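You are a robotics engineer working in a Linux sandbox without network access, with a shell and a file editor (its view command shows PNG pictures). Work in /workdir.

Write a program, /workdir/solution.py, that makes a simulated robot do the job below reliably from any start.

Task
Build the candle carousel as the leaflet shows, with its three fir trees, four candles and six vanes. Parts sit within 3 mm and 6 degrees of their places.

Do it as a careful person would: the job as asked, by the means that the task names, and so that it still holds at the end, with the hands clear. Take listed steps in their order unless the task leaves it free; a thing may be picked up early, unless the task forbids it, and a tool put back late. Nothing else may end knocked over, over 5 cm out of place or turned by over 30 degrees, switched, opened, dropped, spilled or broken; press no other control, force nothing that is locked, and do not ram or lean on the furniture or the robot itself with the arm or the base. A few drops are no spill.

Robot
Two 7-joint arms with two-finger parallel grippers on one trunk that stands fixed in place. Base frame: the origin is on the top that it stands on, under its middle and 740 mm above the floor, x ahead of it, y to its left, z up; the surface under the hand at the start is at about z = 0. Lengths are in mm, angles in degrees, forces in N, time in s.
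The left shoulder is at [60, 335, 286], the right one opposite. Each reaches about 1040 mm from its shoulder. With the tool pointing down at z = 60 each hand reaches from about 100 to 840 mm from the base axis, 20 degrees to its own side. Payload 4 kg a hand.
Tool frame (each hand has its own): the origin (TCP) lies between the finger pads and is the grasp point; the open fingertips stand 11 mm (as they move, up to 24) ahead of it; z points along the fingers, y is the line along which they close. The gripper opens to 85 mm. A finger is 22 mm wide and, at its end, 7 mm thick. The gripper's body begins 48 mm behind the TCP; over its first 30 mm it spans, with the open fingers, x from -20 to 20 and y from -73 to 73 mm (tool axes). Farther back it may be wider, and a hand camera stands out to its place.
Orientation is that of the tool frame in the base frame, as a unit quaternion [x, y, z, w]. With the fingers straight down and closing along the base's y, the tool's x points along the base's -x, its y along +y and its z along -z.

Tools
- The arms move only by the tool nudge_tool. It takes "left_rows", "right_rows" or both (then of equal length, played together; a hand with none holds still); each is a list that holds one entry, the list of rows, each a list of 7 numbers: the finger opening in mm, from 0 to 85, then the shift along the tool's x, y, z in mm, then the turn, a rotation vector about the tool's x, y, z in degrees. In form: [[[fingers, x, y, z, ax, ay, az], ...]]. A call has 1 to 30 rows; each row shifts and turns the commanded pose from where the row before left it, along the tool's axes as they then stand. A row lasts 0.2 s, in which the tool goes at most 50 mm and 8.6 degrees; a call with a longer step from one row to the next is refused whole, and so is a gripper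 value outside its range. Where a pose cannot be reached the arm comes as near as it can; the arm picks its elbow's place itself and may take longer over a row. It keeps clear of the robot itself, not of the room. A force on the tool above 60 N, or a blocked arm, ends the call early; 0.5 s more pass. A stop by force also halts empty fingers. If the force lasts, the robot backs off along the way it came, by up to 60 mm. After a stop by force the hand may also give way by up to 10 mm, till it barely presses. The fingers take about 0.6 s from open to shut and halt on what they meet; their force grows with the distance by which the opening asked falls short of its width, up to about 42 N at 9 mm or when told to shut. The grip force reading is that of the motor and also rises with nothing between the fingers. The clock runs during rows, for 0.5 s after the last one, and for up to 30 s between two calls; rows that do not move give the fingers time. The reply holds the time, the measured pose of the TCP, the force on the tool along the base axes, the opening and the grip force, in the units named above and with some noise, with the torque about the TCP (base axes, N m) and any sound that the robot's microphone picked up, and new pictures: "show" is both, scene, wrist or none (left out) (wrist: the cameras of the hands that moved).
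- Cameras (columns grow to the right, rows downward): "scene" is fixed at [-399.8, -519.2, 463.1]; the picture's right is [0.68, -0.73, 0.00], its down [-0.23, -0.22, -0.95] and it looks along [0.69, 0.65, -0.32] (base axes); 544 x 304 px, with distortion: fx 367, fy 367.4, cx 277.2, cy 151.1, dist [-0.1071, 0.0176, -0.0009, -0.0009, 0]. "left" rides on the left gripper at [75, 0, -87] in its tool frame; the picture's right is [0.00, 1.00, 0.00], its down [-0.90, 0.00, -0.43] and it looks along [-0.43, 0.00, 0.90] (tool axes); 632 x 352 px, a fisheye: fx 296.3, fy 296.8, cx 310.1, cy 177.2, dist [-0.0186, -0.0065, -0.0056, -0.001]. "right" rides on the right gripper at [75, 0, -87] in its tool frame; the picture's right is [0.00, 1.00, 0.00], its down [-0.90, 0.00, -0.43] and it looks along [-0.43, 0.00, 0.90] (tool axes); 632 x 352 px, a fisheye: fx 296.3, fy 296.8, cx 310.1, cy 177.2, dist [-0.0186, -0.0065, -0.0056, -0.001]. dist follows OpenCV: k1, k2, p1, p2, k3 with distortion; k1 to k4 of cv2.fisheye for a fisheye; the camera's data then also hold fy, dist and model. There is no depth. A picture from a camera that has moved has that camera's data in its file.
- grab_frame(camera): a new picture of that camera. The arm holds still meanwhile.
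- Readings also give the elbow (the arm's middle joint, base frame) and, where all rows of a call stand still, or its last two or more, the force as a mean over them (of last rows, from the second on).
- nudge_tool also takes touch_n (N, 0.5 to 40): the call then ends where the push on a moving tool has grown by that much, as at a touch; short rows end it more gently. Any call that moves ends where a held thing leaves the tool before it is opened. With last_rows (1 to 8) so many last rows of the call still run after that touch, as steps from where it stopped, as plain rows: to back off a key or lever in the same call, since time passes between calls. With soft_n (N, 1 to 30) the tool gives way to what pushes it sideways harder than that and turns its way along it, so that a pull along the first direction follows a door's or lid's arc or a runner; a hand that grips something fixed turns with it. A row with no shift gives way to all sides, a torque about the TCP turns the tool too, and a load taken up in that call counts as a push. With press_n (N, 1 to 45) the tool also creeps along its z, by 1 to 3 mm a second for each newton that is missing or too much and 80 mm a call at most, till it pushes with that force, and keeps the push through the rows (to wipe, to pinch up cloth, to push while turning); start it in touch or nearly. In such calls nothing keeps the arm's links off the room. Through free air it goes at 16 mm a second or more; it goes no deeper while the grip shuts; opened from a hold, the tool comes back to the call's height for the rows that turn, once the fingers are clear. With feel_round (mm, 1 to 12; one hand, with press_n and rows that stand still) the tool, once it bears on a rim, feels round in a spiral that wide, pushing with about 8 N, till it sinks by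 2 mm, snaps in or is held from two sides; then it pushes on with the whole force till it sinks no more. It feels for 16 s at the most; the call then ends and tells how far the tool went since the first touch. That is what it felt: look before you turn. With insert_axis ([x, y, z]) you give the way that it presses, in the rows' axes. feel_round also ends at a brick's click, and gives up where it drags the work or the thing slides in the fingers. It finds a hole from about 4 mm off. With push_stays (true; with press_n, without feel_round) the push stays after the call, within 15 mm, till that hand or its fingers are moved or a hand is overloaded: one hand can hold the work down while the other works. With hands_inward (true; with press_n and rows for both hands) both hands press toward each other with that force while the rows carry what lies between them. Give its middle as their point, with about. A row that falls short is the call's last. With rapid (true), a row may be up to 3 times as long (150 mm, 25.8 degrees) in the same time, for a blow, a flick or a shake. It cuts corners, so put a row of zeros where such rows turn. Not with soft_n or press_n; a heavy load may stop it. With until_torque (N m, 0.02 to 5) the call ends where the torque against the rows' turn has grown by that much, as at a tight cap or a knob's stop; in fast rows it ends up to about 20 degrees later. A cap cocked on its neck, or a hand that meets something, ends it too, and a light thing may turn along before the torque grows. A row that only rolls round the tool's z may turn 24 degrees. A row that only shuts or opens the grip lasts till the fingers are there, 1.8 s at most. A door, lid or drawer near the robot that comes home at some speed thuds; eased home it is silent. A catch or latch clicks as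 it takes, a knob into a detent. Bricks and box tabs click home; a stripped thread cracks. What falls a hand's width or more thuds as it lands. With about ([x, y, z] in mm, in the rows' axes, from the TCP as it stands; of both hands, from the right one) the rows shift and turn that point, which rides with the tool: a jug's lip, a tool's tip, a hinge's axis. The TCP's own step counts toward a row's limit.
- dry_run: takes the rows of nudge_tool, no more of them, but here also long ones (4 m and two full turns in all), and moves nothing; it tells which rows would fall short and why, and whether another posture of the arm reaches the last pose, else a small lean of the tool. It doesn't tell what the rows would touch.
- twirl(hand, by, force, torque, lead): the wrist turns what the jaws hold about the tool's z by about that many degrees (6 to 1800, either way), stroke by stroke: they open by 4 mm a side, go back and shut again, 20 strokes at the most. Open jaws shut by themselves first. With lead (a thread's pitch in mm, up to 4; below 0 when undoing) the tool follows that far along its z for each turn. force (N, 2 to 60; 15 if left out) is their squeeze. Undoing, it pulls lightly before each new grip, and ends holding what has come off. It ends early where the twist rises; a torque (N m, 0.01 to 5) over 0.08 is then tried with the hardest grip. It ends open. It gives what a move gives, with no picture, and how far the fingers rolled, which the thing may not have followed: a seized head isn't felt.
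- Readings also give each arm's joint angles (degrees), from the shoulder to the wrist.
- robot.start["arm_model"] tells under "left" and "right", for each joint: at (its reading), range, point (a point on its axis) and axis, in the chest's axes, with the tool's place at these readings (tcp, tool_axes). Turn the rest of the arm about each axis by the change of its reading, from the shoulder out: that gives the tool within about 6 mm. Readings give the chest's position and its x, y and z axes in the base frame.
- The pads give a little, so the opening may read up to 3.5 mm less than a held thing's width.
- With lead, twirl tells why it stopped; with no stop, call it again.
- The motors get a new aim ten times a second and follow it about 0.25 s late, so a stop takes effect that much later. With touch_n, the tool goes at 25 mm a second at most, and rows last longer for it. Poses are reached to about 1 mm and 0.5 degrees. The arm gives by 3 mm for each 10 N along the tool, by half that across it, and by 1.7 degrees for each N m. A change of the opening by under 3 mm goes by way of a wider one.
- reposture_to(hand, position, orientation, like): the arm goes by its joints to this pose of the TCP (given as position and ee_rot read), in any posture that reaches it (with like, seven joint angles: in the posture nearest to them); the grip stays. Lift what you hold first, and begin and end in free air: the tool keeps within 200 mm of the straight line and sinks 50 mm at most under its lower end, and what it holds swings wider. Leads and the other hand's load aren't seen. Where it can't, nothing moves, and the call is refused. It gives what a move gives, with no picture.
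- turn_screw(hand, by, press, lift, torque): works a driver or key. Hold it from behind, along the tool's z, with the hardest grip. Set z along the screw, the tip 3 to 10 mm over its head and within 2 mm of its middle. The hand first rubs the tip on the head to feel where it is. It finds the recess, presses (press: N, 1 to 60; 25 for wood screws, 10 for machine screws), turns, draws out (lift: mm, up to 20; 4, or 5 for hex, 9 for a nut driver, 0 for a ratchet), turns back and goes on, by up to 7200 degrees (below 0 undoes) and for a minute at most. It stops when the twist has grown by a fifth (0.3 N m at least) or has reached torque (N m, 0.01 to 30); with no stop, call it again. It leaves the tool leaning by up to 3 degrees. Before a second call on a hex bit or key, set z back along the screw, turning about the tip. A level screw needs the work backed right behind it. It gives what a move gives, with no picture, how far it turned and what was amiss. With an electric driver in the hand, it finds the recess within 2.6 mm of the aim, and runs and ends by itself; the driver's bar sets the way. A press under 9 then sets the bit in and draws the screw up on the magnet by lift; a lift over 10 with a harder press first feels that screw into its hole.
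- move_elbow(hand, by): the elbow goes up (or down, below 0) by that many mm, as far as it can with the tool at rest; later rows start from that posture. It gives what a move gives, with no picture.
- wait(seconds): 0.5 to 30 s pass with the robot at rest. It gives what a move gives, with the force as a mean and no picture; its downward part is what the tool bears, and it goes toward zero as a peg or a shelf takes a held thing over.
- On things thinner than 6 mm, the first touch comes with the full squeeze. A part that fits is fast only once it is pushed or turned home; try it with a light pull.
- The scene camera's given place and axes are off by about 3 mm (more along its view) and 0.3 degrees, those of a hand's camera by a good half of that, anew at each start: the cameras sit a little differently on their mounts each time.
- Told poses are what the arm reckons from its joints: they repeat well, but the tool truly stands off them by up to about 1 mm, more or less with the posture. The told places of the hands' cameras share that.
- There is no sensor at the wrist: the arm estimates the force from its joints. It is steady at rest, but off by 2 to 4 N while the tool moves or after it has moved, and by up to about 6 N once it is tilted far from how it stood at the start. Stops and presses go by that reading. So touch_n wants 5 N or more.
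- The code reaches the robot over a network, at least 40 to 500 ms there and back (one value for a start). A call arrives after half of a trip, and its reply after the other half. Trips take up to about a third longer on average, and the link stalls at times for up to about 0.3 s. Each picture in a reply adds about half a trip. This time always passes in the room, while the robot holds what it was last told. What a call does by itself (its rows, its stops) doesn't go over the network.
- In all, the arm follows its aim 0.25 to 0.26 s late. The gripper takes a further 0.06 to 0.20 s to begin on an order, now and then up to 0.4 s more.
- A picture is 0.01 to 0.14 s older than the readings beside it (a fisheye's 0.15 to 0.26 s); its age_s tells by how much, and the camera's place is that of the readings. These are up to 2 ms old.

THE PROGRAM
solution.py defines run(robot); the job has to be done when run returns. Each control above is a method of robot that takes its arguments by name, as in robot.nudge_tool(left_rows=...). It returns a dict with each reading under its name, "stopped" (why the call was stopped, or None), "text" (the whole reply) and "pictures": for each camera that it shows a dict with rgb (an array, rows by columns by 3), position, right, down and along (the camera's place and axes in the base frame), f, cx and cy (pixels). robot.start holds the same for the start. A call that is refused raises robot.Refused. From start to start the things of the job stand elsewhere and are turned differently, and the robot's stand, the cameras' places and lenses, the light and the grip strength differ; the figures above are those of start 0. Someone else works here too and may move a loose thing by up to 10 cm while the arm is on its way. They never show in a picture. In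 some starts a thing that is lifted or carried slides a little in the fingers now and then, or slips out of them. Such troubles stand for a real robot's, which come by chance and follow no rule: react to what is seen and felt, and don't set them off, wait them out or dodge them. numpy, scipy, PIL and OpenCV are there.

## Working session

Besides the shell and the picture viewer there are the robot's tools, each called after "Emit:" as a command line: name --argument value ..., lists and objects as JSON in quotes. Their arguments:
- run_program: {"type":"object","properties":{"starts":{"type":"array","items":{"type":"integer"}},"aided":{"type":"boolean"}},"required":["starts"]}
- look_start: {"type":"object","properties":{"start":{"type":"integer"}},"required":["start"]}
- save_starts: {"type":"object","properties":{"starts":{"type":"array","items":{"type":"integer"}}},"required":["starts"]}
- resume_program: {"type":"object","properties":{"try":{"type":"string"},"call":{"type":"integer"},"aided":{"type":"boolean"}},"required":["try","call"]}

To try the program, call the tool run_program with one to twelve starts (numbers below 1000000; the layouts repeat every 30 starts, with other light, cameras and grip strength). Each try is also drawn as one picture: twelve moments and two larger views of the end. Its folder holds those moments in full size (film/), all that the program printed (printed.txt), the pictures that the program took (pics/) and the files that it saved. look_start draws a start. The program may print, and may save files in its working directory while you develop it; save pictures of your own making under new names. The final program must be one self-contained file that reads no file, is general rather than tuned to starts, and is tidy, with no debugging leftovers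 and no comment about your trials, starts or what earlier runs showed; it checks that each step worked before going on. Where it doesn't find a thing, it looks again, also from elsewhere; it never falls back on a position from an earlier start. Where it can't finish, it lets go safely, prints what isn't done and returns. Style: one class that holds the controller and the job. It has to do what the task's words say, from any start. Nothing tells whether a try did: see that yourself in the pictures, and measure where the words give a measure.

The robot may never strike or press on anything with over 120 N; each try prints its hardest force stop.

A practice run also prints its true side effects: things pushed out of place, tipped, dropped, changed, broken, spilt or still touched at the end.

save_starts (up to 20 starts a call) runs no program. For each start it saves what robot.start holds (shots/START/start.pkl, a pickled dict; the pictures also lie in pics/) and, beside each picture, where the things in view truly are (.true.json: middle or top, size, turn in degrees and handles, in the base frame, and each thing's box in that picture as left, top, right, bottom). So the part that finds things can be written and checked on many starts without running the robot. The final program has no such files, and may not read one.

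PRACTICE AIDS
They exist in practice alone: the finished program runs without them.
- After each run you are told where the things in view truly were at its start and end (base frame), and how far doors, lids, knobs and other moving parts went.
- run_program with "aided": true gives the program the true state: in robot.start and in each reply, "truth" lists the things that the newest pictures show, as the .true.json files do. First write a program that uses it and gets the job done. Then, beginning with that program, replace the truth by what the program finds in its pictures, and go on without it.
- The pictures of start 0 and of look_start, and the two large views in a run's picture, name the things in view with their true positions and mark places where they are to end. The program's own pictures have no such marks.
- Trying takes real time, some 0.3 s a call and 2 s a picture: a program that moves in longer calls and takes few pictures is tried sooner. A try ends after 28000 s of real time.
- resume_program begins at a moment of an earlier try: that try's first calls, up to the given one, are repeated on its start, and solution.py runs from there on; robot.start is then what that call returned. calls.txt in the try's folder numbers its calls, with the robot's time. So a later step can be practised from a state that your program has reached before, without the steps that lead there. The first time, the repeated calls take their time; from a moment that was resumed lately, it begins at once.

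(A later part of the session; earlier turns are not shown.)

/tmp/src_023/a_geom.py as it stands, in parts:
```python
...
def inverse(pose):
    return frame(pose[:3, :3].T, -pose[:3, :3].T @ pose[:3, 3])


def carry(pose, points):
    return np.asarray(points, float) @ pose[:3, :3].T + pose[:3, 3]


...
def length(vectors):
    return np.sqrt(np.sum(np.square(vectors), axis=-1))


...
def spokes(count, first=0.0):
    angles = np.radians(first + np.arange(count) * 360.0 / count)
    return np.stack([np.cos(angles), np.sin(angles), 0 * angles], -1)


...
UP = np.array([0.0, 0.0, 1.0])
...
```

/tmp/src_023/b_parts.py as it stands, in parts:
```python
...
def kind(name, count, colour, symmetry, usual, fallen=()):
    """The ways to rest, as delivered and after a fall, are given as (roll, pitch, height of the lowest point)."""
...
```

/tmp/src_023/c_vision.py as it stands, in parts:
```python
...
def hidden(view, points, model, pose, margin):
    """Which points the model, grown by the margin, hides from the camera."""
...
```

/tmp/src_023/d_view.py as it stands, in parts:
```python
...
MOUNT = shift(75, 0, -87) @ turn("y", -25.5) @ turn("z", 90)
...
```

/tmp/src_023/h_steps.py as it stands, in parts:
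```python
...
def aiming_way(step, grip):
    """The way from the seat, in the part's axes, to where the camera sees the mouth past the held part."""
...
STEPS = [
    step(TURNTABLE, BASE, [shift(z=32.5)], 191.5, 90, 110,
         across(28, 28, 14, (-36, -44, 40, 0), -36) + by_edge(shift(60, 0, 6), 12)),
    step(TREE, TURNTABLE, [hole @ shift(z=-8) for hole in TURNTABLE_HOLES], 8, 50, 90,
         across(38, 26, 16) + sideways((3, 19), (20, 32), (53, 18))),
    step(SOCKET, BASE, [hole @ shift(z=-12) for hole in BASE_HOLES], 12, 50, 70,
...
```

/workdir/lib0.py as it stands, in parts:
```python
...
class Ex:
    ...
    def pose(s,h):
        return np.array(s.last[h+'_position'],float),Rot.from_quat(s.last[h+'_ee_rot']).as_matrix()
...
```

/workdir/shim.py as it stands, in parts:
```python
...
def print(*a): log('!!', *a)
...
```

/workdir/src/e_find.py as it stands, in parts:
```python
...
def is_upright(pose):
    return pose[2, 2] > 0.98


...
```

View /workdir/v/a1.png

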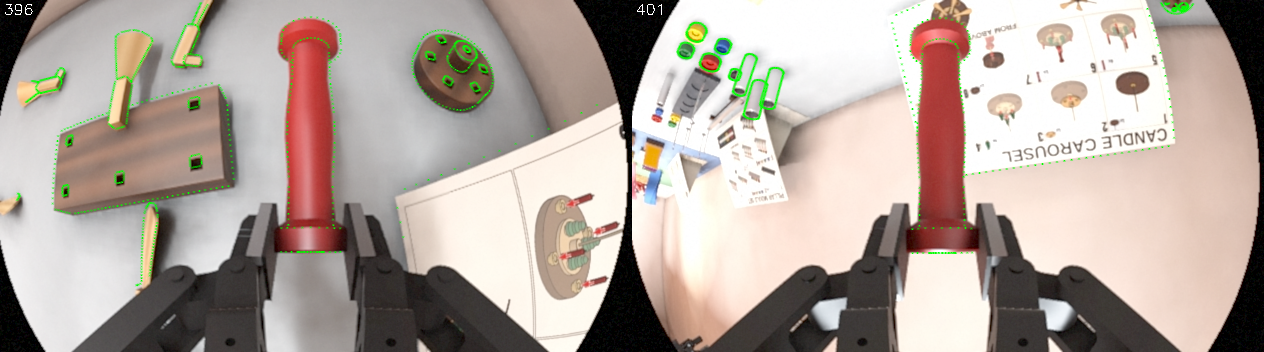

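View /workdir/v/a2.png

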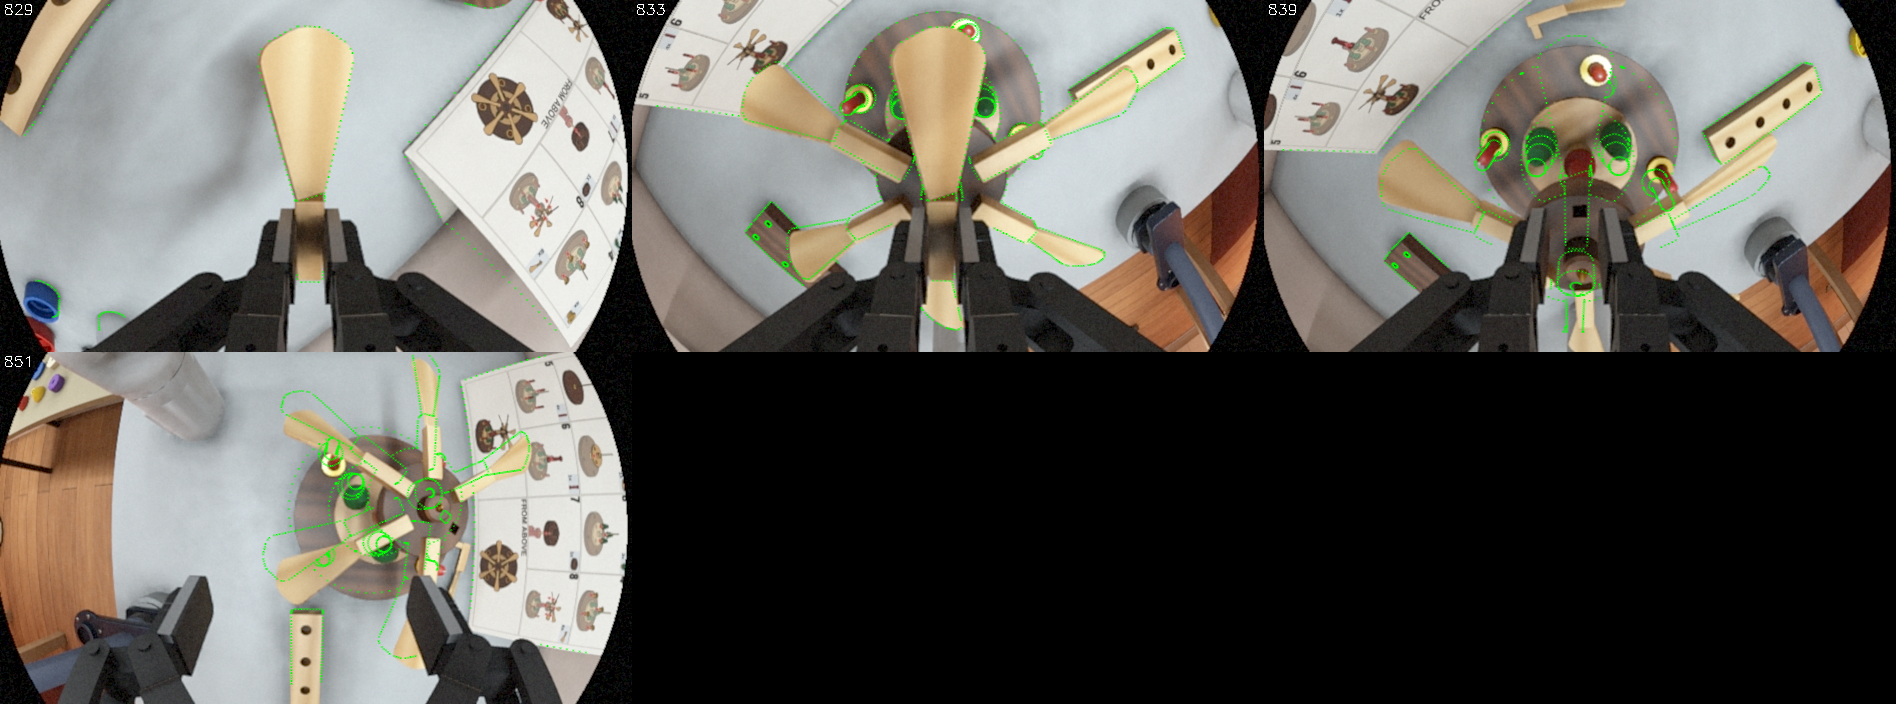

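```bash
cd /workdir && cat src/h_steps.py src/b_parts.py; sed -n 280,292p src/i_job.py
```

```text
# ---------------------------------------------------------------- grips and steps
# A grip's pose is that of the tool in the part's frame. With some grips the part can be put in its place;
# the others only serve to pick it up and to pass it on.

TILTS = (0, 20, -20, 36, -36, 50, -50)


def grip(pose, width, cost, places, play=18, skew=np.eye(4)):
    """The skew is by how much the hand comes in askew; the part turns to suit the pads as they shut."""
    return Record(pose=pose, width=width, opening=min(width + play, 85), cost=cost, places=places, skew=skew)


def across(height, width, depth, tilts=TILTS, best=0, corner=0):
    """Grips that meet a round part's axis at this height, so far ahead of the TCP and toward the pads' lower corner.

    With a tilt below 0 the camera is on the low side.
    """
    return [grip(shift(z=height) @ DOWNWARD @ turn("y", tilt) @ shift(corner * np.sign(tilt), 0, -depth), width,
                 abs(tilt - best) / 12, abs(tilt) < 60) for tilt in tilts]


def sideways(*girths):
    """Grips from the side of a round part, for each (height, width); in the order of choice, wide and narrow."""
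    return [grip(shift(z=height) @ DOWNWARD @ turn("y", side * (90 + lean)) @ shift(z=-19), width,
                 7 + number + abs(lean) / 15 + (play < 18), False, play)
            for number, (height, width) in enumerate(girths)
            for side, lean, play in product((1, -1), (0, 20, -20, 40, -40), (18, 8))]


def endways(height, width, aside=0):
    """Grips that close along a round part's axis."""
    return by_flats(shift(0, -aside, height) @ turn("x", 90), width, (10, 10), play=10, tilts=(0,))


def by_edge(pose, width):
    """Grips on a flat piece whose edge points along the pose's x."""
    return [grip(pose @ turn("y", -90) @ turn("z", side), width, 1, False, 22) for side in (90, -90)]


def by_flats(pose, width, costs, places=False, play=14, skew=0, tilts=TILTS):
    """Grips down the pose's z on its two y faces, with the pads' lower corner. Each side for the camera has a cost."""
    return [grip(pose @ turn("z", side) @ DOWNWARD @ turn("y", tilt) @ shift(7 * np.sign(tilt), 0, -20.5), width,
                 cost + abs(tilt) / 12, places, play, pose @ turn("x", skew) @ inverse(pose))
            for side, cost in zip((180, 0), costs) for tilt in tilts]


def vane_grips():
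    grips = by_flats(shift(12, 0, 21.5), 12, (0, 2), places=True)
    for roll in (0, 90, 180, 270):
        bar = shift(21, 0, 21.5) @ turn("x", roll)
        grips += by_flats(bar, 12, (0.5, 0.8)) if roll else []
        for skew in (14, -14, 25, -25):
            grips += by_flats(bar, 12, [abs(skew) / 5] * 2, roll == 0, 11, skew)
    for roll in (90, 270):
        tenon = turn("x", roll) @ turn("z", 90)
        grips += by_flats(tenon, 8, (3, 3), tilts=TILTS[:3]) + by_flats(shift(z=6) @ tenon, 8, (3, 3), tilts=TILTS[3:])
    for angle in (0, 45, -45, 90, -90):
        grips += by_edge(BLADE @ shift(84) @ turn("z", angle) @ shift(16), 3)
    return grips


def step(kind, parent, seats, depth, hover, lift, grips):
    """The seats are in the parent's frame, and so deep below their mouths. The part is aimed from hover above that."""
    grips = [grip for grip in grips if all(clearance(carry_balls(grip.pose, hand_balls(grip.opening)), solid) > 0.5
                                           for solid in kind.model.solids)]
    return Record(kind=kind, parent=parent, seats=seats, depth=depth, hover=hover, lift=lift, grips=grips,
                  spins=[0] if kind.symmetry == 360 else range(0, 360, 30))


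def aiming_way(step, grip):
    """The way from the seat, in the part's axes, to where the camera sees the mouth past the held part."""
    camera = Record(eye=carry(grip.pose, MOUNT[:3, 3]))
    mouth = spokes(8) * min(step.hover / 4, 11) + UP * step.depth
    for aside in range(0, 50, 8):
        way = UP * (step.depth + step.hover) - aside * unit(camera.eye * (1, 1, 0))
        if not hidden(camera, mouth - way, step.kind.model, np.eye(4), 1).any():
            break
    return way


STEPS = [
    step(TURNTABLE, BASE, [shift(z=32.5)], 191.5, 90, 110,
         across(28, 28, 14, (-36, -44, 40, 0), -36) + by_edge(shift(60, 0, 6), 12)),
    step(TREE, TURNTABLE, [hole @ shift(z=-8) for hole in TURNTABLE_HOLES], 8, 50, 90,
         across(38, 26, 16) + sideways((3, 19), (20, 32), (53, 18))),
    step(SOCKET, BASE, [hole @ shift(z=-12) for hole in BASE_HOLES], 12, 50, 70,
         across(25, 30, 16, corner=3) + across(6, 19, 19, (180, 150, -150))
         + sideways((6, 19), (25, 30)) + endways(15, 30)),
    step(CANDLE, SOCKET, [shift(z=8.5)], 21.5, 50, 80,
         across(56, 14, 14) + sideways((16, 14), (0, 14), (38, 14), (62, 14)) + endways(35, 70)),
    step(COLUMN, BASE, [shift(z=66.5)], 157.5, 60, 80,
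         across(104, 32, 11) + across(55, 22, 14, (50, -50)) + sideways((55, 22), (4, 32), (106, 32))
         + endways(4.5, 9, 14) + endways(105.5, 9, 14)),
    step(HUB, BASE, [shift(z=176.5)], 47.5, 90, 90,
         across(35, 22, 14) + by_edge(shift(40, 0, 11), 22)),
    step(VANE, HUB, [hole @ shift(0.6, 0, -15.5) for hole in HUB_HOLES], 15.5, 25, 70, vane_grips()),
]


# ---------------------------------------------------------------- the kit
# A part's origin is the middle of the end that goes in first; its z points up when it is in place.

TABLE, GREEN, RED, BRASS, PALE, DARK, OTHER = range(7)
BLADE = shift(z=21.5) @ turn("x", 35.5)
BLADE_EDGE = [(38, 6.6), (93, 20), (98, 17), (104, 5)]
BASE_HOLES = [shift(*spoke * 92 + UP * 28) for spoke in spokes(4, 45)]
TURNTABLE_HOLES = [shift(*spoke * 43 + UP * 12) for spoke in spokes(3)]
HUB_HOLES = [turn("z", angle) @ shift(28, 0, 22) for angle in range(0, 360, 60)]
VANE_STANDS = [turn("z", angle) @ shift(24, y, 30) for angle in (-90, 90) for y in (-68, 0, 68)]

SHAPES = {
    "base": shape(turned((115, 3), (115, 28), sides=64) + turned((16, 28), (16, 32.5))
                  + turned((2.8, 32.5), (2.8, 221.5), (1.2, 224), sides=16),
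                  [round_hole(hole, 10.5) for hole in BASE_HOLES]),
    "turntable": shape(turned((62, 0), (62, 12), sides=64) + turned((14, 12), (14, 34)),
                       [round_hole(hole, 10.5) for hole in TURNTABLE_HOLES] + [round_hole(shift(z=34), 3.2)]),
    "tree": shape(turned((9.7, 0), (9.7, 16), (16, 16), (16, 24), (11.5, 32), (13, 32), (13, 40), (8.8, 51),
                         (8.8, 60), (1, 69))),
    "socket": shape(turned((9.7, 0), (9.7, 20), (15, 20), (15, 30)), [round_hole(shift(z=30), 8.7)]),
    "candle": shape(turned((6.9, 0), (6.9, 65), (6.3, 67.1), (4.4, 68.8), (0.8, 70), sides=24)),
    "column": shape(turned((15.8, 0), (15.8, 9), (9.4, 9), (9.4, 30), (10.8, 50), (10.8, 60), (9.4, 80), (9.4, 101),
                           (15.8, 101), (15.8, 110)), [round_hole(shift(z=110), 5.3)]),
    "hub": shape(turned((38.8, 0), (38.8, 22), sides=64) + turned((11, 22), (11, 40), (9, 42)),
                 [square_hole(hole, 8.3) for hole in HUB_HOLES] + [round_hole(shift(z=42), 3.3)]),
    "vane": shape([block((-4, 4), (-4, 4), (0, 15.5)), block((-6, 38), (-6, 6), (15.5, 27.5)),
                   prism([(x, -y) for x, y in BLADE_EDGE] + BLADE_EDGE[::-1], -1.5, 1.5, BLADE)]),
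    "candle rack": shape([block((-98, 98), (-22, 22), (0, 26), spacing=5)]),
    "vane rack": shape([block((-88, 88), (-38, 38), (0, 30), spacing=5)],
                       [square_hole(hole, 9) for hole in VANE_STANDS]),
    "leaflet": shape([prism([(0, 0), (182, 0), (148, 265)], -210, 210, turn("x", 90), spacing=12)]),
}


def kind(name, count, colour, symmetry, usual, fallen=()):
    """The ways to rest, as delivered and after a fall, are given as (roll, pitch, height of the lowest point)."""
    model = SHAPES[name]

    def resting(roll, pitch, height):
        pose = turn("y", pitch) @ turn("x", roll)
        return shift(z=height - carry(pose, model.cloud)[:, 2].min()) @ pose

    return Record(name=name, model=model, count=count, colour=colour, symmetry=symmetry,
                  usual=[resting(*way) for way in usual], fallen=[resting(*way) for way in fallen])


STANDING = (0, 0, 0)
LEAFLET = kind("leaflet", 1, OTHER, 360, [STANDING])
BASE = kind("base", 1, DARK, 90, [(0, 0, 3)])
VANE_RACK = kind("vane rack", 1, DARK, 180, [STANDING])
CANDLE_RACK = kind("candle rack", 1, PALE, 180, [STANDING])
TURNTABLE = kind("turntable", 1, PALE, 120, [STANDING], [(0, 18, 0), (0, 155, 0), (0, 180, 0)])
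HUB = kind("hub", 1, DARK, 60, [STANDING], [(0, 25, 0), (0, 90, 0), (0, 146, 0)])
COLUMN = kind("column", 1, RED, 0, [STANDING], [(0, 90, 0)])
CANDLE = kind("candle", 4, RED, 0, [(0, 0, 8)], [STANDING, (0, 90, 0), (0, 65, 0)])
TREE = kind("tree", 3, GREEN, 0, [STANDING], [(0, 101, 0)])
SOCKET = kind("socket", 4, BRASS, 0, [STANDING], [(0, 75, 0), (0, 180, 0)])
VANE = kind("vane", 6, PALE, 360, [(-82, -5.1, 0), (0, 3, 15)],
            [(162.3, 0, 0), (124.2, 0, 0), (-48, 7.4, 0), (-40.4, 9.7, 0), (0, -90, 0)])
KINDS = [BASE, VANE_RACK, CANDLE_RACK, TURNTABLE, HUB, COLUMN, CANDLE, TREE, SOCKET, VANE]


        return [other for other in self.things if other.seat and other.seat.parent is thing]

    def move(self, thing, pose):
        """Notes a thing's new pose; what sits on it goes along."""
        for other in self.carried_by(thing):
            self.move(other, pose @ inverse(thing.pose) @ other.pose)
        thing.pose = pose

    def lose(self, thing):
        """Notes that a thing has to be looked for, and so has what sat on it."""
        self.things = self.others(thing)
        self.lost.append(thing)
        for other in self.carried_by(thing):
```

```bash
cd /workdir && cat src/a_geom.py src/g_arm.py
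```

```text
"""Builds the candle carousel with two arms, guided by the two hand cameras.

Every part has a small solid model. Its colour gives a first place, its edges the exact one.
Grips and ways are chosen against a model of the table, and each part is set down by touch.
Lengths are in mm and angles in degrees; a pose is a 4 x 4 matrix in the base frame.
"""
from contextlib import suppress
from functools import lru_cache, partial
from itertools import cycle, product
from types import SimpleNamespace as Record

import cv2
import numpy as np
from scipy import ndimage
from scipy.sparse.csgraph import dijkstra
from scipy.spatial.distance import cdist
from scipy.spatial.transform import Rotation

# ---------------------------------------------------------------- geometry


def shift(x=0.0, y=0.0, z=0.0):
    pose = np.eye(4)
    pose[:3, 3] = x, y, z
    return pose


def turn(axis, angle):
    i, j = {"x": (1, 2), "y": (2, 0), "z": (0, 1)}[axis]
    cos, sin = np.cos(np.radians(angle)), np.sin(np.radians(angle))
    pose = np.eye(4)
    pose[i, i], pose[i, j], pose[j, i], pose[j, j] = cos, -sin, sin, cos
    return pose


def frame(axes, origin):
    pose = np.eye(4)
    pose[:3, :3], pose[:3, 3] = axes, origin
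    return pose


def inverse(pose):
    return frame(pose[:3, :3].T, -pose[:3, :3].T @ pose[:3, 3])


def carry(pose, points):
    return np.asarray(points, float) @ pose[:3, :3].T + pose[:3, 3]


def carry_balls(pose, balls):
    return np.column_stack([carry(pose, balls[:, :3]), balls[:, 3]])


def as_balls(points, radius):
    return np.column_stack([points, np.full(len(points), radius)])


def length(vectors):
    return np.sqrt(np.sum(np.square(vectors), axis=-1))


def unit(vectors):
    return vectors / np.maximum(length(vectors), 1e-9)[..., None]


def wrap(angle, period=360.0):
    return (angle + period / 2) % period - period / 2


def heading(vector):
    return np.degrees(np.arctan2(vector[1], vector[0]))


def between(a, b):
    return np.degrees(np.arccos(np.clip(a @ b, -1, 1)))


def apart(a, b):
    return length(a[:3, 3] - b[:3, 3])


def twist(a, b):
    """The rotation vector, in the axes of pose a, that turns it into pose b."""
    return Rotation.from_matrix(a[:3, :3].T @ b[:3, :3]).as_rotvec(degrees=True)


def turned_by(a, b):
    return length(twist(a, b))


def spokes(count, first=0.0):
    angles = np.radians(first + np.arange(count) * 360.0 / count)
    return np.stack([np.cos(angles), np.sin(angles), 0 * angles], -1)


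def grid(x, y, z, step):
    return np.stack(np.meshgrid(*(np.arange(low, high + 1e-6, step) for low, high in (x, y, z))), -1).reshape(-1, 3)


def thin_out(points, step):
    return points[np.unique(np.floor(points / step), axis=0, return_index=True)[1]]


UP = np.array([0.0, 0.0, 1.0])
DOWNWARD = turn("x", 180)

# ---------------------------------------------------------------- solid models
# A solid is convex. Each row of its edges holds a point, the edge's direction and the normals
# of the two faces that meet there.


def edge_rows(points, directions, first, second):
    return np.hstack(np.broadcast_arrays(points, directions, first, second))


def edge_line(a, b, first, second, spacing):
    count = max(2, round(length(b - a) / spacing))
    along = (np.arange(count)[:, None] + 1) / (count + 1)
    return edge_rows(a + along * (b - a), unit(b - a), first, second)


def convex(corners, normals, edges, **more):
    """Besides its faces, a solid has planes that touch its corners, so that they tell distances well."""
    planes = np.vstack([normals, unit(np.array([way for way in product((-1, 0, 1), repeat=3) if any(way)]))])
    limits = (corners @ planes.T).max(0)
    return Record(corners=corners, normals=normals, offsets=limits[:len(normals)], planes=planes, limits=limits,
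                  edges=np.vstack(edges), **more)


def clearance(balls, solid):
    """The least distance between a solid and some balls, each given as x, y, z and radius."""
    return ((balls[:, :3] @ solid.planes.T - solid.limits).max(1) - balls[:, 3]).min()


def prism(outline, low, high, pose=np.eye(4), spacing=2.5):
    """A convex outline, given anticlockwise, drawn out along z."""
    bottom = carry(pose, [(x, y, low) for x, y in outline])
    top = carry(pose, [(x, y, high) for x, y in outline])
    up = pose[:3, 2]
    sides = unit(np.cross(np.roll(top, -1, 0) - top, up))
    edges = []
    for i, side in enumerate(sides):
        k = (i + 1) % len(sides)
        edges += [edge_line(top[i], top[k], up, side, spacing),
                  edge_line(bottom[i], bottom[k], -up, side, spacing),
                  edge_line(bottom[k], top[k], side, sides[k], spacing)]
    return convex(np.vstack([bottom, top]), np.vstack([sides, up, -up]), edges)


def block(x, y, z, pose=np.eye(4), spacing=2.5):
    return prism([(x[0], y[0]), (x[1], y[0]), (x[1], y[1]), (x[0], y[1])], *z, pose, spacing)


def turned(*profile, sides=32):
    """The solids of a part turned about z, from its (radius, height) pairs."""
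    out, round_about = spokes(sides), spokes(sides, 90)
    solids = []
    for (r0, z0), (r1, z1) in zip(profile, profile[1:]):
        if z1 <= z0:
            continue
        bottom, top = out * r0 + UP * z0, out * r1 + UP * z1
        before, side, after = (unit(spokes(sides, k * 180 / sides) * (z1 - z0) + UP * (r0 - r1)) for k in (-1, 0, 1))
        edges = [edge_line(*ends, max(2.5, (z1 - z0) / 25)) for ends in zip(bottom, top, before, after)]
        smooth = solids and solids[-1].radius == r0 and between(solids[-1].normals[0], side[0]) < 35
        if smooth:
            solids[-1].edges[-sides:, 6:9] = side
        else:
            edges.append(edge_rows(bottom, round_about, -UP, side))
        edges.append(edge_rows(top, round_about, UP, side))
        solids.append(convex(np.vstack([bottom, top]), np.vstack([side, UP, -UP]), edges, radius=r1))
    return solids


def round_hole(pose, radius, count=24):
    return edge_rows(carry(pose, spokes(count) * radius), spokes(count, 90), UP, UP)


def square_hole(pose, side):
    corners = carry(pose, spokes(4, 45) * side / np.sqrt(2))
    return np.vstack([edge_line(corners[i - 1], corners[i], UP, UP, side / 5) for i in range(4)])


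def piece(model, point, reach):
    """The model with only those edges that lie near the point."""
    near = length(model.edges[:, :3] - point) < reach
    return Record(**{**vars(model), "edges": model.edges[near], "is_hole": model.is_hole[near]})


def shape(solids, holes=()):
    """A model: its edges for measuring, a cloud on its skin for keeping clear, a few inner points for finding."""
    edges = np.vstack([solid.edges for solid in solids] + list(holes))
    is_hole = np.arange(len(edges)) >= sum(len(solid.edges) for solid in solids)
    skin = []
    for solid in solids:
        points = grid(*zip(solid.corners.min(0) + 1, solid.corners.max(0)), step=4)
        depth = (solid.offsets - points @ solid.normals.T).min(1)
        skin.append(points[(depth >= 0) & (depth < 4)])
    skin = np.vstack(skin)
    cloud = np.vstack([thin_out(edges[:, :3], 2.5), skin])
    middle = skin.mean(0)
    return Record(solids=solids, edges=edges, is_hole=is_hole, cloud=cloud, middle=middle,
                  radius=length(cloud - middle).max(), balls=as_balls(thin_out(cloud, 10), 2),
                  inner=skin[(np.arange(30) * 0.618 % 1 * len(skin)).astype(int)])


# ---------------------------------------------------------------- the arms

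SIDES = {"left": 1, "right": -1}
OTHER_HAND = {"left": "right", "right": "left"}
UPPER_ARM, FOREARM, HAND_LENGTH = 420.8, 314.4, 309.5
JOINT_MIDDLES = np.array([0, 0, 0, 77, 0, 0, 0])
JOINT_SPANS = np.array([170, 122, 170, 67, 170, 114, 170])
JOINT_LEVERS = np.array([10, 10, 8, 9, 6, 6, 3.5])
PARKED = np.array([0, -15, 0, 70, 0, 62, 0])
FOLDED = np.array([0, -8, 0, 140, 0, 48, 0])


def shoulder(hand):
    return np.array([60, 330 * SIDES[hand], 286])


def posture(hand, tool, swing):
    """The joint angles that reach the pose with the third joint at this angle, or None."""
    side = SIDES[hand]
    wrist = tool[:3, 3] - HAND_LENGTH * tool[:3, 2] - shoulder(hand)
    cosine = (wrist @ wrist - UPPER_ARM ** 2 - FOREARM ** 2) / (2 * UPPER_ARM * FOREARM)
    if abs(cosine) > 1:
        return None
    bend = np.degrees(np.arccos(cosine))
    ahead, aside, along = carry(shift(z=UPPER_ARM) @ turn("z", side * swing) @ turn("y", bend), UP * FOREARM)
    if length(wrist[:2]) < abs(aside) + 40:
        return None
    out = np.sqrt(wrist[0] ** 2 + wrist[1] ** 2 - aside ** 2)
    bearing, lean = heading(wrist) - heading((out, aside)), heading((wrist[2], out)) - heading((along, ahead))
    forearm = turn("z", bearing) @ turn("y", lean) @ turn("z", side * swing) @ turn("y", bend)
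    rest = forearm[:3, :3].T @ tool[:3, :3]
    joints = np.array([-side * bearing, lean, swing, bend, side * heading(rest[:, 2]), between(rest[2], UP),
                       side * heading((rest[2, 0], -rest[2, 1]))])
    return joints if joint_room(joints) > 0 and joints[5] > 12 else None


def joint_room(joints):
    return (JOINT_SPANS - np.abs(joints - JOINT_MIDDLES)).min()


def links(hand, joints):
    """The elbow's place and the tool's pose at these joint angles."""
    side = SIDES[hand]
    elbow = shift(*shoulder(hand)) @ turn("z", -side * joints[0]) @ turn("y", joints[1]) @ shift(z=UPPER_ARM)
    wrist = elbow @ turn("z", side * joints[2]) @ turn("y", joints[3]) @ shift(z=FOREARM)
    return elbow[:3, 3], (wrist @ turn("z", side * joints[4]) @ turn("y", joints[5])
                          @ turn("z", side * joints[6] + 180) @ shift(z=HAND_LENGTH))


def arm_balls(hand, joints):
    """Balls that cover the arm from above the shoulder to the wrist."""
    elbow, tool = links(hand, joints)
    upper, fore = np.linspace(shoulder(hand), elbow, 11)[5:], np.linspace(elbow, carry(tool, -HAND_LENGTH * UP), 8)
    return np.vstack([as_balls(upper, 60), as_balls(fore[1:], 58), as_balls([elbow], 76)])


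@lru_cache(None)
def parked_balls(hand):
    """Balls that cover the parked arm and the room that the other arm keeps from its shoulder."""
    return np.vstack([arm_balls(hand, PARKED), as_balls([shoulder(hand)], 85)])


@lru_cache(None)
def hand_balls(gap):
    """Balls that cover the gripper, its camera and the last link, in the tool frame."""
    tip, (inner, outer, crank) = finger(gap)
    half = gap / 2
    pad = [(x, half + 4, tip - 4, 4) for x in (-7, 0, 7)]
    pad += [(x, half + 6, tip - back, 6) for x in (-5, 5) for back in (11, 19, 27, 35)]
    levers = [(x, y, z, 8) for y, z in np.linspace(inner, (13, -77), 5)[:3] for x in (-12, 0, 12)]
    levers += [(x, y, z, 9) for y, z in [(inner + outer) / 2, *np.linspace(outer, crank, 3)] for x in (-5, 5)]
    side = np.array(pad + levers + [(0, 20, -68, 20), (56, 24, -154, 28)])
    middle = [(0, 0, -68, 20), (0, 0, -105, 38), (-42, 0, -92, 18), (-42, 0, -112, 18), (82, 0, -99, 22),
              (55, 0, -120, 12), *((0, 0, -back, 45) for back in range(150, 271, 30))]
    return np.vstack([side, side * (1, -1, 1, 1), middle])


def swept(balls, way, step=15):
    """The balls at places along a straight way, closer together at its beginning."""
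    shares = np.linspace(0, 1, int(length(way) / step) + 2) ** 1.5
    return np.vstack([balls + (*way * share, 0) for share in shares])


def lowest(balls):
    return (balls[:, 2] - balls[:, 3]).min()


def gap_between(first, second):
    return (cdist(first[:, :3], second[:, :3]) - first[:, 3:] - second[:, 3]).min()


def stages(start, stop, stride):
    """The joint angles from one stop to the next, so close that no joint moves the hand by more than the stride."""
    count = int(np.abs((stop.joints - start.joints) * JOINT_LEVERS).max() / stride) + 2
    return np.linspace(start.joints, stop.joints, count)


def shortest_way(stops, is_free):
    """The free legs that lead from the first stop to the last, by way of others where need be; or None."""
    places = [stop.tool[:3, 3] for stop in stops]
    costs, free = cdist(places, places) + 60, set()
    while True:
        _, onward = dijkstra(costs, directed=False, indices=len(stops) - 1, return_predecessors=True)
        way = [0]
        while onward[way[-1]] >= 0:
            way.append(onward[way[-1]])
        legs = list(zip(way, way[1:]))
        if free.issuperset(legs):
            return [(stops[a], stops[b]) for a, b in legs] or None
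        a, b = min(set(legs) - free, key=costs.__getitem__)
        if is_free(stops[a], stops[b]):
            free.add((a, b))
        else:
            costs[a, b] = costs[b, a] = np.inf
```

```bash
cd /workdir && cat src/d_view.py | head -75; cat > t60.py <<'EOF'
from vw import *
for st in STEPS:
    for i,g in enumerate(st.grips):
        if not g.places: continue
        way=aiming_way(st,g)
        cam=g.pose@MOUNT
        mouth=spokes(8)*min(st.hover/4,11)+UP*st.depth
        hid=hidden(Record(eye=cam[:3,3]),mouth-way,st.kind.model,np.eye(4),1).sum()
        q=carry(inverse(cam),UP*st.depth-way)
        tilt=np.degrees(np.arcsin(g.pose[2,0]))
        print(st.kind.name,i,'cost %.1f'%g.cost,'tilt %.0f'%tilt,'skew',not is_upright(g.skew),'way',way.round(),'hid',hid,'angle up %.0f'%np.degrees(np.arctan2(-q[1],q[2])),'dist %.0f'%length(q))
EOF
python3 t60.py
```

```text
# ---------------------------------------------------------------- the hand cameras

MOUNT = shift(75, 0, -87) @ turn("y", -25.5) @ turn("z", 90)
PAD_EDGES = [((9.5, 42.5, 9.5), (-10.4, 42.5, 9.5)), ((-10.4, 42.5, 9.5), (-10.4, 42.5, -28)),
             ((9.5, 42.5, 9.5), (9.5, 50.5, 9.5)), ((9.5, 45.3, 9.5), (9.5, 45.3, -28))]


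def finger(gap):
    """How far the fingertips stand ahead of the TCP, and the (y, z) of a finger's three outer joints."""
    swing = np.arcsin((gap / 2 - 5.5) / 57.5)
    tip = 57.5 * np.cos(swing) - 33
    crank = np.radians(33.3) - swing
    return tip, np.array([(gap / 2 + 7.7, tip - 44.5), (gap / 2 + 25.7, tip - 51),
                          (30.6 + 31.7 * np.cos(crank), -83.5 + 31.7 * np.sin(crank))])


def fill(view, mask, clouds, corner=(0, 0), value=1):
    """Paints the outline of each cloud of points into the mask."""
    for cloud in clouds:
        pixels = np.round((project(view, cloud) - corner) * 8).astype(np.int32)
        cv2.fillConvexPoly(mask, cv2.convexHull(pixels), value, cv2.LINE_8, 3)
    return mask


def beside_fingers(view, gap):
    """The part of a hand camera's picture that the lens lights and the hand does not hide."""
    height, width = view.image.shape[:2]
    usable = cv2.circle(np.zeros((height, width), np.uint8), (width // 2, height // 2), int(0.475 * width), 1, -1)
    usable[:3] = usable[-20:] = 0
    tip, (inner, outer, crank) = finger(gap)
    half = gap / 2
    pieces = [(11, [(half - 0.5, tip + 0.5), (half + 9, tip + 0.5), (half + 13, tip - 10), (half + 14, tip - 38),
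                    (half - 0.5, tip - 38)]),
              (14, [(half + 8, tip - 36), (half + 15, tip - 37), outer + (5, 4), crank + (7, 0), (half, -70)]),
              (20.5, [inner + (-6, 4), inner + (0, 7), inner + (7, 2), (25, -75), (7, -72)])]
    return fill(view, usable, [carry(view.tool, [(x, side * y, z) for x in (-wide, 0, wide) for y, z in outline])
                               for wide, outline in pieces for side in (1, -1)], value=0)


def colours(image, usable):
    """Sorts the pixels by material. The grey table, the least warm of the large areas, serves as white."""
    level = np.log(cv2.GaussianBlur(image, (0, 0), 0.8) + 4)
    tint = level[..., :2] - level[..., 1:]
    greyish = (usable > 0) & (np.abs(tint).max(2) < 0.25) & (level[..., 1] > np.log(45))
    white, bright = np.zeros(2, np.float32), np.median(level)
    if greyish.sum() > 500:
        tints, levels = tint[greyish][::7], level[..., 1][greyish][::7]
        near = tints.sum(1) <= np.percentile(tints.sum(1), 30)
        for _ in range(3):
            white, bright = np.median(tints[near], 0), np.median(levels[near])
            near = length(tints - white) <= max(0.04, length(tints - white).min())
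    red, yellow = np.moveaxis(tint - white, 2, 0)
    shade = level[..., 1] - bright
    grey = np.hypot(red, yellow) < 0.08 - 0.16 * np.minimum(shade, 0)

    def with_fringe(patch):
        return (cv2.blur(patch.astype(np.float32), (3, 3)) > 0.25) & ~grey | patch & (shade > 0)

    rules = {GREEN: with_fringe((red < -0.25) & (yellow > 0.1)),
             RED: with_fringe(red > 0.25 + 0.7 * np.maximum(yellow, 0) - 0.15 * np.minimum(shade, -0.3)),
             BRASS: with_fringe((yellow > 0.16) & (yellow > 0.08 + 1.85 * red)
                                | (shade > 0.35) & (red < 0.05) & (yellow > 0.05)),
             PALE: (yellow > 0.16) & (yellow > 0.98 * red) & (shade > -1.5),
             DARK: (red > 0.04 - 0.12 * shade) & (shade < -0.15) | (shade < -1.6),
             TABLE: grey}
    return np.select(list(rules.values()), list(rules), OTHER).astype(np.uint8), red + 0.1 * shade


def make_view(picture, position, gap, offset, balls=np.zeros((0, 4))):
    """A hand camera's picture with all that is needed to measure in it, taken with the TCP at this position.

    The offset corrects the camera's mount, and the balls cover what else of the robot may be in sight.
    """
    left, _, right = np.linalg.svd(np.array([picture["right"], picture["down"], picture["along"]], float).T)
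    tool = frame(left @ right @ MOUNT[:3, :3].T, position)
turntable 0 cost 0.0 tilt -36 skew False way [  0.   0. 282.] hid 0 angle up 24 dist 197
turntable 1 cost 0.7 tilt -44 skew False way [  0.   0. 282.] hid 0 angle up 28 dist 186
turntable 2 cost 6.3 tilt 40 skew False way [ 48.  -0. 282.] hid 8 angle up -24 dist 247
turntable 3 cost 3.0 tilt 0 skew False way [-48.  -0. 282.] hid 5 angle up 18 dist 221
tree 0 cost 0.0 tilt 0 skew False way [ 0.  0. 58.] hid 0 angle up 4 dist 205
tree 1 cost 1.7 tilt 20 skew False way [-24.  -0.  58.] hid 0 angle up 2 dist 211
tree 2 cost 1.7 tilt -20 skew False way [ 0.  0. 58.] hid 0 angle up 12 dist 191
tree 3 cost 3.0 tilt 36 skew False way [-40.  -0.  58.] hid 0 angle up -0 dist 219
tree 4 cost 3.0 tilt -36 skew False way [ 0.  0. 58.] hid 0 angle up 18 dist 176
tree 5 cost 4.2 tilt 50 skew False way [24. -0. 58.] hid 0 angle up -23 dist 212
tree 6 cost 4.2 tilt -50 skew False way [ 0.  0. 58.] hid 0 angle up 23 dist 160
socket 0 cost 0.0 tilt 0 skew False way [ 0.  0. 62.] hid 0 angle up 3 dist 193
socket 1 cost 1.7 tilt 20 skew False way [-16.  -0.  62.] hid 0 angle up -1 dist 200
socket 2 cost 1.7 tilt -20 skew False way [ 0.  0. 62.] hid 0 angle up 11 dist 180
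socket 3 cost 3.0 tilt 36 skew False way [-40.  -0.  62.] hid 0 angle up -0 dist 208
socket 4 cost 3.0 tilt -36 skew False way [ 0.  0. 62.] hid 0 angle up 16 dist 166
socket 5 cost 4.2 tilt 50 skew False way [24. -0. 62.] hid 0 angle up -23 dist 201
socket 6 cost 4.2 tilt -50 skew False way [ 0.  0. 62.] hid 0 angle up 20 dist 152
candle 0 cost 0.0 tilt 0 skew False way [ 0.  0. 72.] hid 0 angle up 6 dist 220
candle 1 cost 1.7 tilt 20 skew False way [-16.  -0.  72.] hid 0 angle up 0 dist 227
candle 2 cost 1.7 tilt -20 skew False way [ 0.  0. 72.] hid 0 angle up 15 dist 204
candle 3 cost 3.0 tilt 36 skew False way [-32.  -0.  72.] hid 0 angle up -3 dist 234
candle 4 cost 3.0 tilt -36 skew False way [ 0.  0. 72.] hid 0 angle up 22 dist 187
candle 5 cost 4.2 tilt 50 skew False way [16. -0. 72.] hid 0 angle up -21 dist 229
candle 6 cost 4.2 tilt -50 skew False way [ 0.  0. 72.] hid 0 angle up 28 dist 169
column 0 cost 0.0 tilt 0 skew False way [-16.  -0. 218.] hid 0 angle up 13 dist 269
column 1 cost 1.7 tilt 20 skew False way [-24.  -0. 218.] hid 0 angle up 3 dist 282
column 2 cost 1.7 tilt -20 skew False way [  0.   0. 218.] hid 0 angle up 21 dist 253
column 3 cost 3.0 tilt 36 skew False way [-48.  -0. 218.] hid 0 angle up -2 dist 291
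column 4 cost 3.0 tilt -36 skew False way [  0.   0. 218.] hid 0 angle up 31 dist 232
column 5 cost 4.2 tilt 50 skew False way [ 32.  -0. 218.] hid 0 angle up -26 dist 284
column 6 cost 4.2 tilt -50 skew False way [  0.   0. 218.] hid 0 angle up 39 dist 210
column 7 cost 4.2 tilt 50 skew False way [ 24.  -0. 218.] hid 0 angle up -23 dist 237
column 8 cost 4.2 tilt -50 skew False way [  0.   0. 218.] hid 0 angle up 30 dist 175
hub 0 cost 0.0 tilt 0 skew False way [-32.  -0. 138.] hid 0 angle up 15 dist 230
hub 1 cost 1.7 tilt 20 skew False way [-48.  -0. 138.] hid 3 angle up 8 dist 246
hub 2 cost 1.7 tilt -20 skew False way [  0.   0. 138.] hid 0 angle up 17 dist 221
hub 3 cost 3.0 tilt 36 skew False way [-48.  -0. 138.] hid 8 angle up 0 dist 255
hub 4 cost 3.0 tilt -36 skew False way [  0.   0. 138.] hid 0 angle up 25 dist 202
hub 5 cost 4.2 tilt 50 skew False way [ 48.  -0. 138.] hid 3 angle up -29 dist 248
hub 6 cost 4.2 tilt -50 skew False way [  0.   0. 138.] hid 0 angle up 32 dist 183
vane 0 cost 0.0 tilt 0 skew False way [ 8.  0. 40.] hid 0 angle up 6 dist 164
vane 1 cost 1.7 tilt 20 skew False way [ 8.  0. 40.] hid 0 angle up -1 dist 177
vane 2 cost 1.7 tilt -20 skew False way [ 0.  0. 40.] hid 0 angle up 10 dist 153
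vane 3 cost 3.0 tilt 36 skew False way [-48.   0.  40.] hid 8 angle up -23 dist 186
vane 4 cost 3.0 tilt -36 skew False way [ 0.  0. 40.] hid 0 angle up 13 dist 141
vane 5 cost 4.2 tilt 50 skew False way [-48.   0.  40.] hid 8 angle up -27 dist 179
vane 6 cost 4.2 tilt -50 skew False way [ 0.  0. 40.] hid 0 angle up 15 dist 131
vane 7 cost 2.0 tilt 0 skew False way [-48.  -0.  40.] hid 8 angle up 11 dist 159
vane 8 cost 3.7 tilt 20 skew False way [-48.  -0.  40.] hid 8 angle up 4 dist 176
vane 9 cost 3.7 tilt -20 skew False way [-48.  -0.  40.] hid 8 angle up 18 dist 140
vane 10 cost 5.0 tilt 36 skew False way [-48.  -0.  40.] hid 8 angle up -0 dist 185
vane 11 cost 5.0 tilt -36 skew False way [-48.  -0.  40.] hid 8 angle up 20 dist 124
vane 12 cost 6.2 tilt 50 skew False way [16. -0. 40.] hid 0 angle up -24 dist 178
vane 13 cost 6.2 tilt -50 skew False way [-48.  -0.  40.] hid 0 angle up 21 dist 110
vane 14 cost 2.8 tilt 0 skew True way [ 8.  0. 40.] hid 0 angle up 9 dist 161
vane 15 cost 4.5 tilt 20 skew True way [16.  0. 40.] hid 0 angle up 4 dist 176
vane 16 cost 4.5 tilt -20 skew True way [ 0.  0. 40.] hid 0 angle up 13 dist 148
vane 17 cost 5.8 tilt 36 skew True way [-48.   0.  40.] hid 8 angle up -20 dist 184
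vane 18 cost 5.8 tilt -36 skew True way [ 0.  0. 40.] hid 0 angle up 15 dist 135
vane 19 cost 7.0 tilt 50 skew True way [-48.   0.  40.] hid 8 angle up -24 dist 178
vane 20 cost 7.0 tilt -50 skew True way [ 0.  0. 40.] hid 0 angle up 17 dist 123
vane 21 cost 2.8 tilt 0 skew True way [-48.  -0.  40.] hid 8 angle up 8 dist 161
vane 22 cost 4.5 tilt 20 skew True way [-48.  -0.  40.] hid 8 angle up 1 dist 176
vane 23 cost 4.5 tilt -20 skew True way [-48.  -0.  40.] hid 8 angle up 15 dist 144
vane 24 cost 5.8 tilt 36 skew True way [-48.  -0.  40.] hid 8 angle up -3 dist 183
vane 25 cost 5.8 tilt -36 skew True way [-48.  -0.  40.] hid 8 angle up 17 dist 131
vane 26 cost 7.0 tilt 50 skew True way [16. -0. 40.] hid 0 angle up -27 dist 179
vane 27 cost 7.0 tilt -50 skew True way [-32.  -0.  40.] hid 0 angle up 14 dist 131
vane 28 cost 2.8 tilt 0 skew True way [ 8.  0. 40.] hid 0 angle up 9 dist 161
vane 29 cost 4.5 tilt 20 skew True way [16.  0. 40.] hid 0 angle up 4 dist 176
vane 30 cost 4.5 tilt -20 skew True way [ 0.  0. 40.] hid 0 angle up 13 dist 148
vane 31 cost 5.8 tilt 36 skew True way [-48.   0.  40.] hid 8 angle up -20 dist 184
vane 32 cost 5.8 tilt -36 skew True way [ 0.  0. 40.] hid 0 angle up 15 dist 135
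vane 33 cost 7.0 tilt 50 skew True way [-48.   0.  40.] hid 8 angle up -24 dist 178
vane 34 cost 7.0 tilt -50 skew True way [ 0.  0. 40.] hid 0 angle up 17 dist 123
vane 35 cost 2.8 tilt 0 skew True way [-48.  -0.  40.] hid 8 angle up 8 dist 161
vane 36 cost 4.5 tilt 20 skew True way [-48.  -0.  40.] hid 8 angle up 1 dist 176
vane 37 cost 4.5 tilt -20 skew True way [-48.  -0.  40.] hid 8 angle up 15 dist 144
vane 38 cost 5.8 tilt 36 skew True way [-48.  -0.  40.] hid 8 angle up -3 dist 183
vane 39 cost 5.8 tilt -36 skew True way [-48.  -0.  40.] hid 8 angle up 17 dist 131
vane 40 cost 7.0 tilt 50 skew True way [16. -0. 40.] hid 0 angle up -27 dist 179
vane 41 cost 7.0 tilt -50 skew True way [-32.  -0.  40.] hid 0 angle up 14 dist 131
vane 42 cost 5.0 tilt 0 skew True way [ 8.  0. 40.] hid 0 angle up 9 dist 161
vane 43 cost 6.7 tilt 20 skew True way [16.  0. 40.] hid 0 angle up 4 dist 176
vane 44 cost 6.7 tilt -20 skew True way [ 0.  0. 40.] hid 0 angle up 13 dist 148
vane 45 cost 8.0 tilt 36 skew True way [-48.   0.  40.] hid 8 angle up -20 dist 184
vane 46 cost 8.0 tilt -36 skew True way [ 0.  0. 40.] hid 0 angle up 15 dist 135
vane 47 cost 9.2 tilt 50 skew True way [-48.   0.  40.] hid 8 angle up -24 dist 178
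vane 48 cost 9.2 tilt -50 skew True way [ 0.  0. 40.] hid 0 angle up 17 dist 123
vane 49 cost 5.0 tilt 0 skew True way [-48.  -0.  40.] hid 8 angle up 8 dist 161
vane 50 cost 6.7 tilt 20 skew True way [-48.  -0.  40.] hid 8 angle up 1 dist 176
vane 51 cost 6.7 tilt -20 skew True way [-48.  -0.  40.] hid 8 angle up 15 dist 144
vane 52 cost 8.0 tilt 36 skew True way [-48.  -0.  40.] hid 8 angle up -3 dist 183
vane 53 cost 8.0 tilt -36 skew True way [-48.  -0.  40.] hid 8 angle up 17 dist 131
vane 54 cost 9.2 tilt 50 skew True way [16. -0. 40.] hid 0 angle up -27 dist 179
vane 55 cost 9.2 tilt -50 skew True way [-32.  -0.  40.] hid 0 angle up 14 dist 131
vane 56 cost 5.0 tilt 0 skew True way [ 8.  0. 40.] hid 0 angle up 9 dist 161
vane 57 cost 6.7 tilt 20 skew True way [16.  0. 40.] hid 0 angle up 4 dist 176
vane 58 cost 6.7 tilt -20 skew True way [ 0.  0. 40.] hid 0 angle up 13 dist 148
vane 59 cost 8.0 tilt 36 skew True way [-48.   0.  40.] hid 8 angle up -20 dist 184
vane 60 cost 8.0 tilt -36 skew True way [ 0.  0. 40.] hid 0 angle up 15 dist 135
vane 61 cost 9.2 tilt 50 skew True way [-48.   0.  40.] hid 8 angle up -24 dist 178
vane 62 cost 9.2 tilt -50 skew True way [ 0.  0. 40.] hid 0 angle up 17 dist 123
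vane 63 cost 5.0 tilt 0 skew True way [-48.  -0.  40.] hid 8 angle up 8 dist 161
vane 64 cost 6.7 tilt 20 skew True way [-48.  -0.  40.] hid 8 angle up 1 dist 176
vane 65 cost 6.7 tilt -20 skew True way [-48.  -0.  40.] hid 8 angle up 15 dist 144
vane 66 cost 8.0 tilt 36 skew True way [-48.  -0.  40.] hid 8 angle up -3 dist 183
vane 67 cost 8.0 tilt -36 skew True way [-48.  -0.  40.] hid 8 angle up 17 dist 131
vane 68 cost 9.2 tilt 50 skew True way [16. -0. 40.] hid 0 angle up -27 dist 179
vane 69 cost 9.2 tilt -50 skew True way [-32.  -0.  40.] hid 0 angle up 14 dist 131
```

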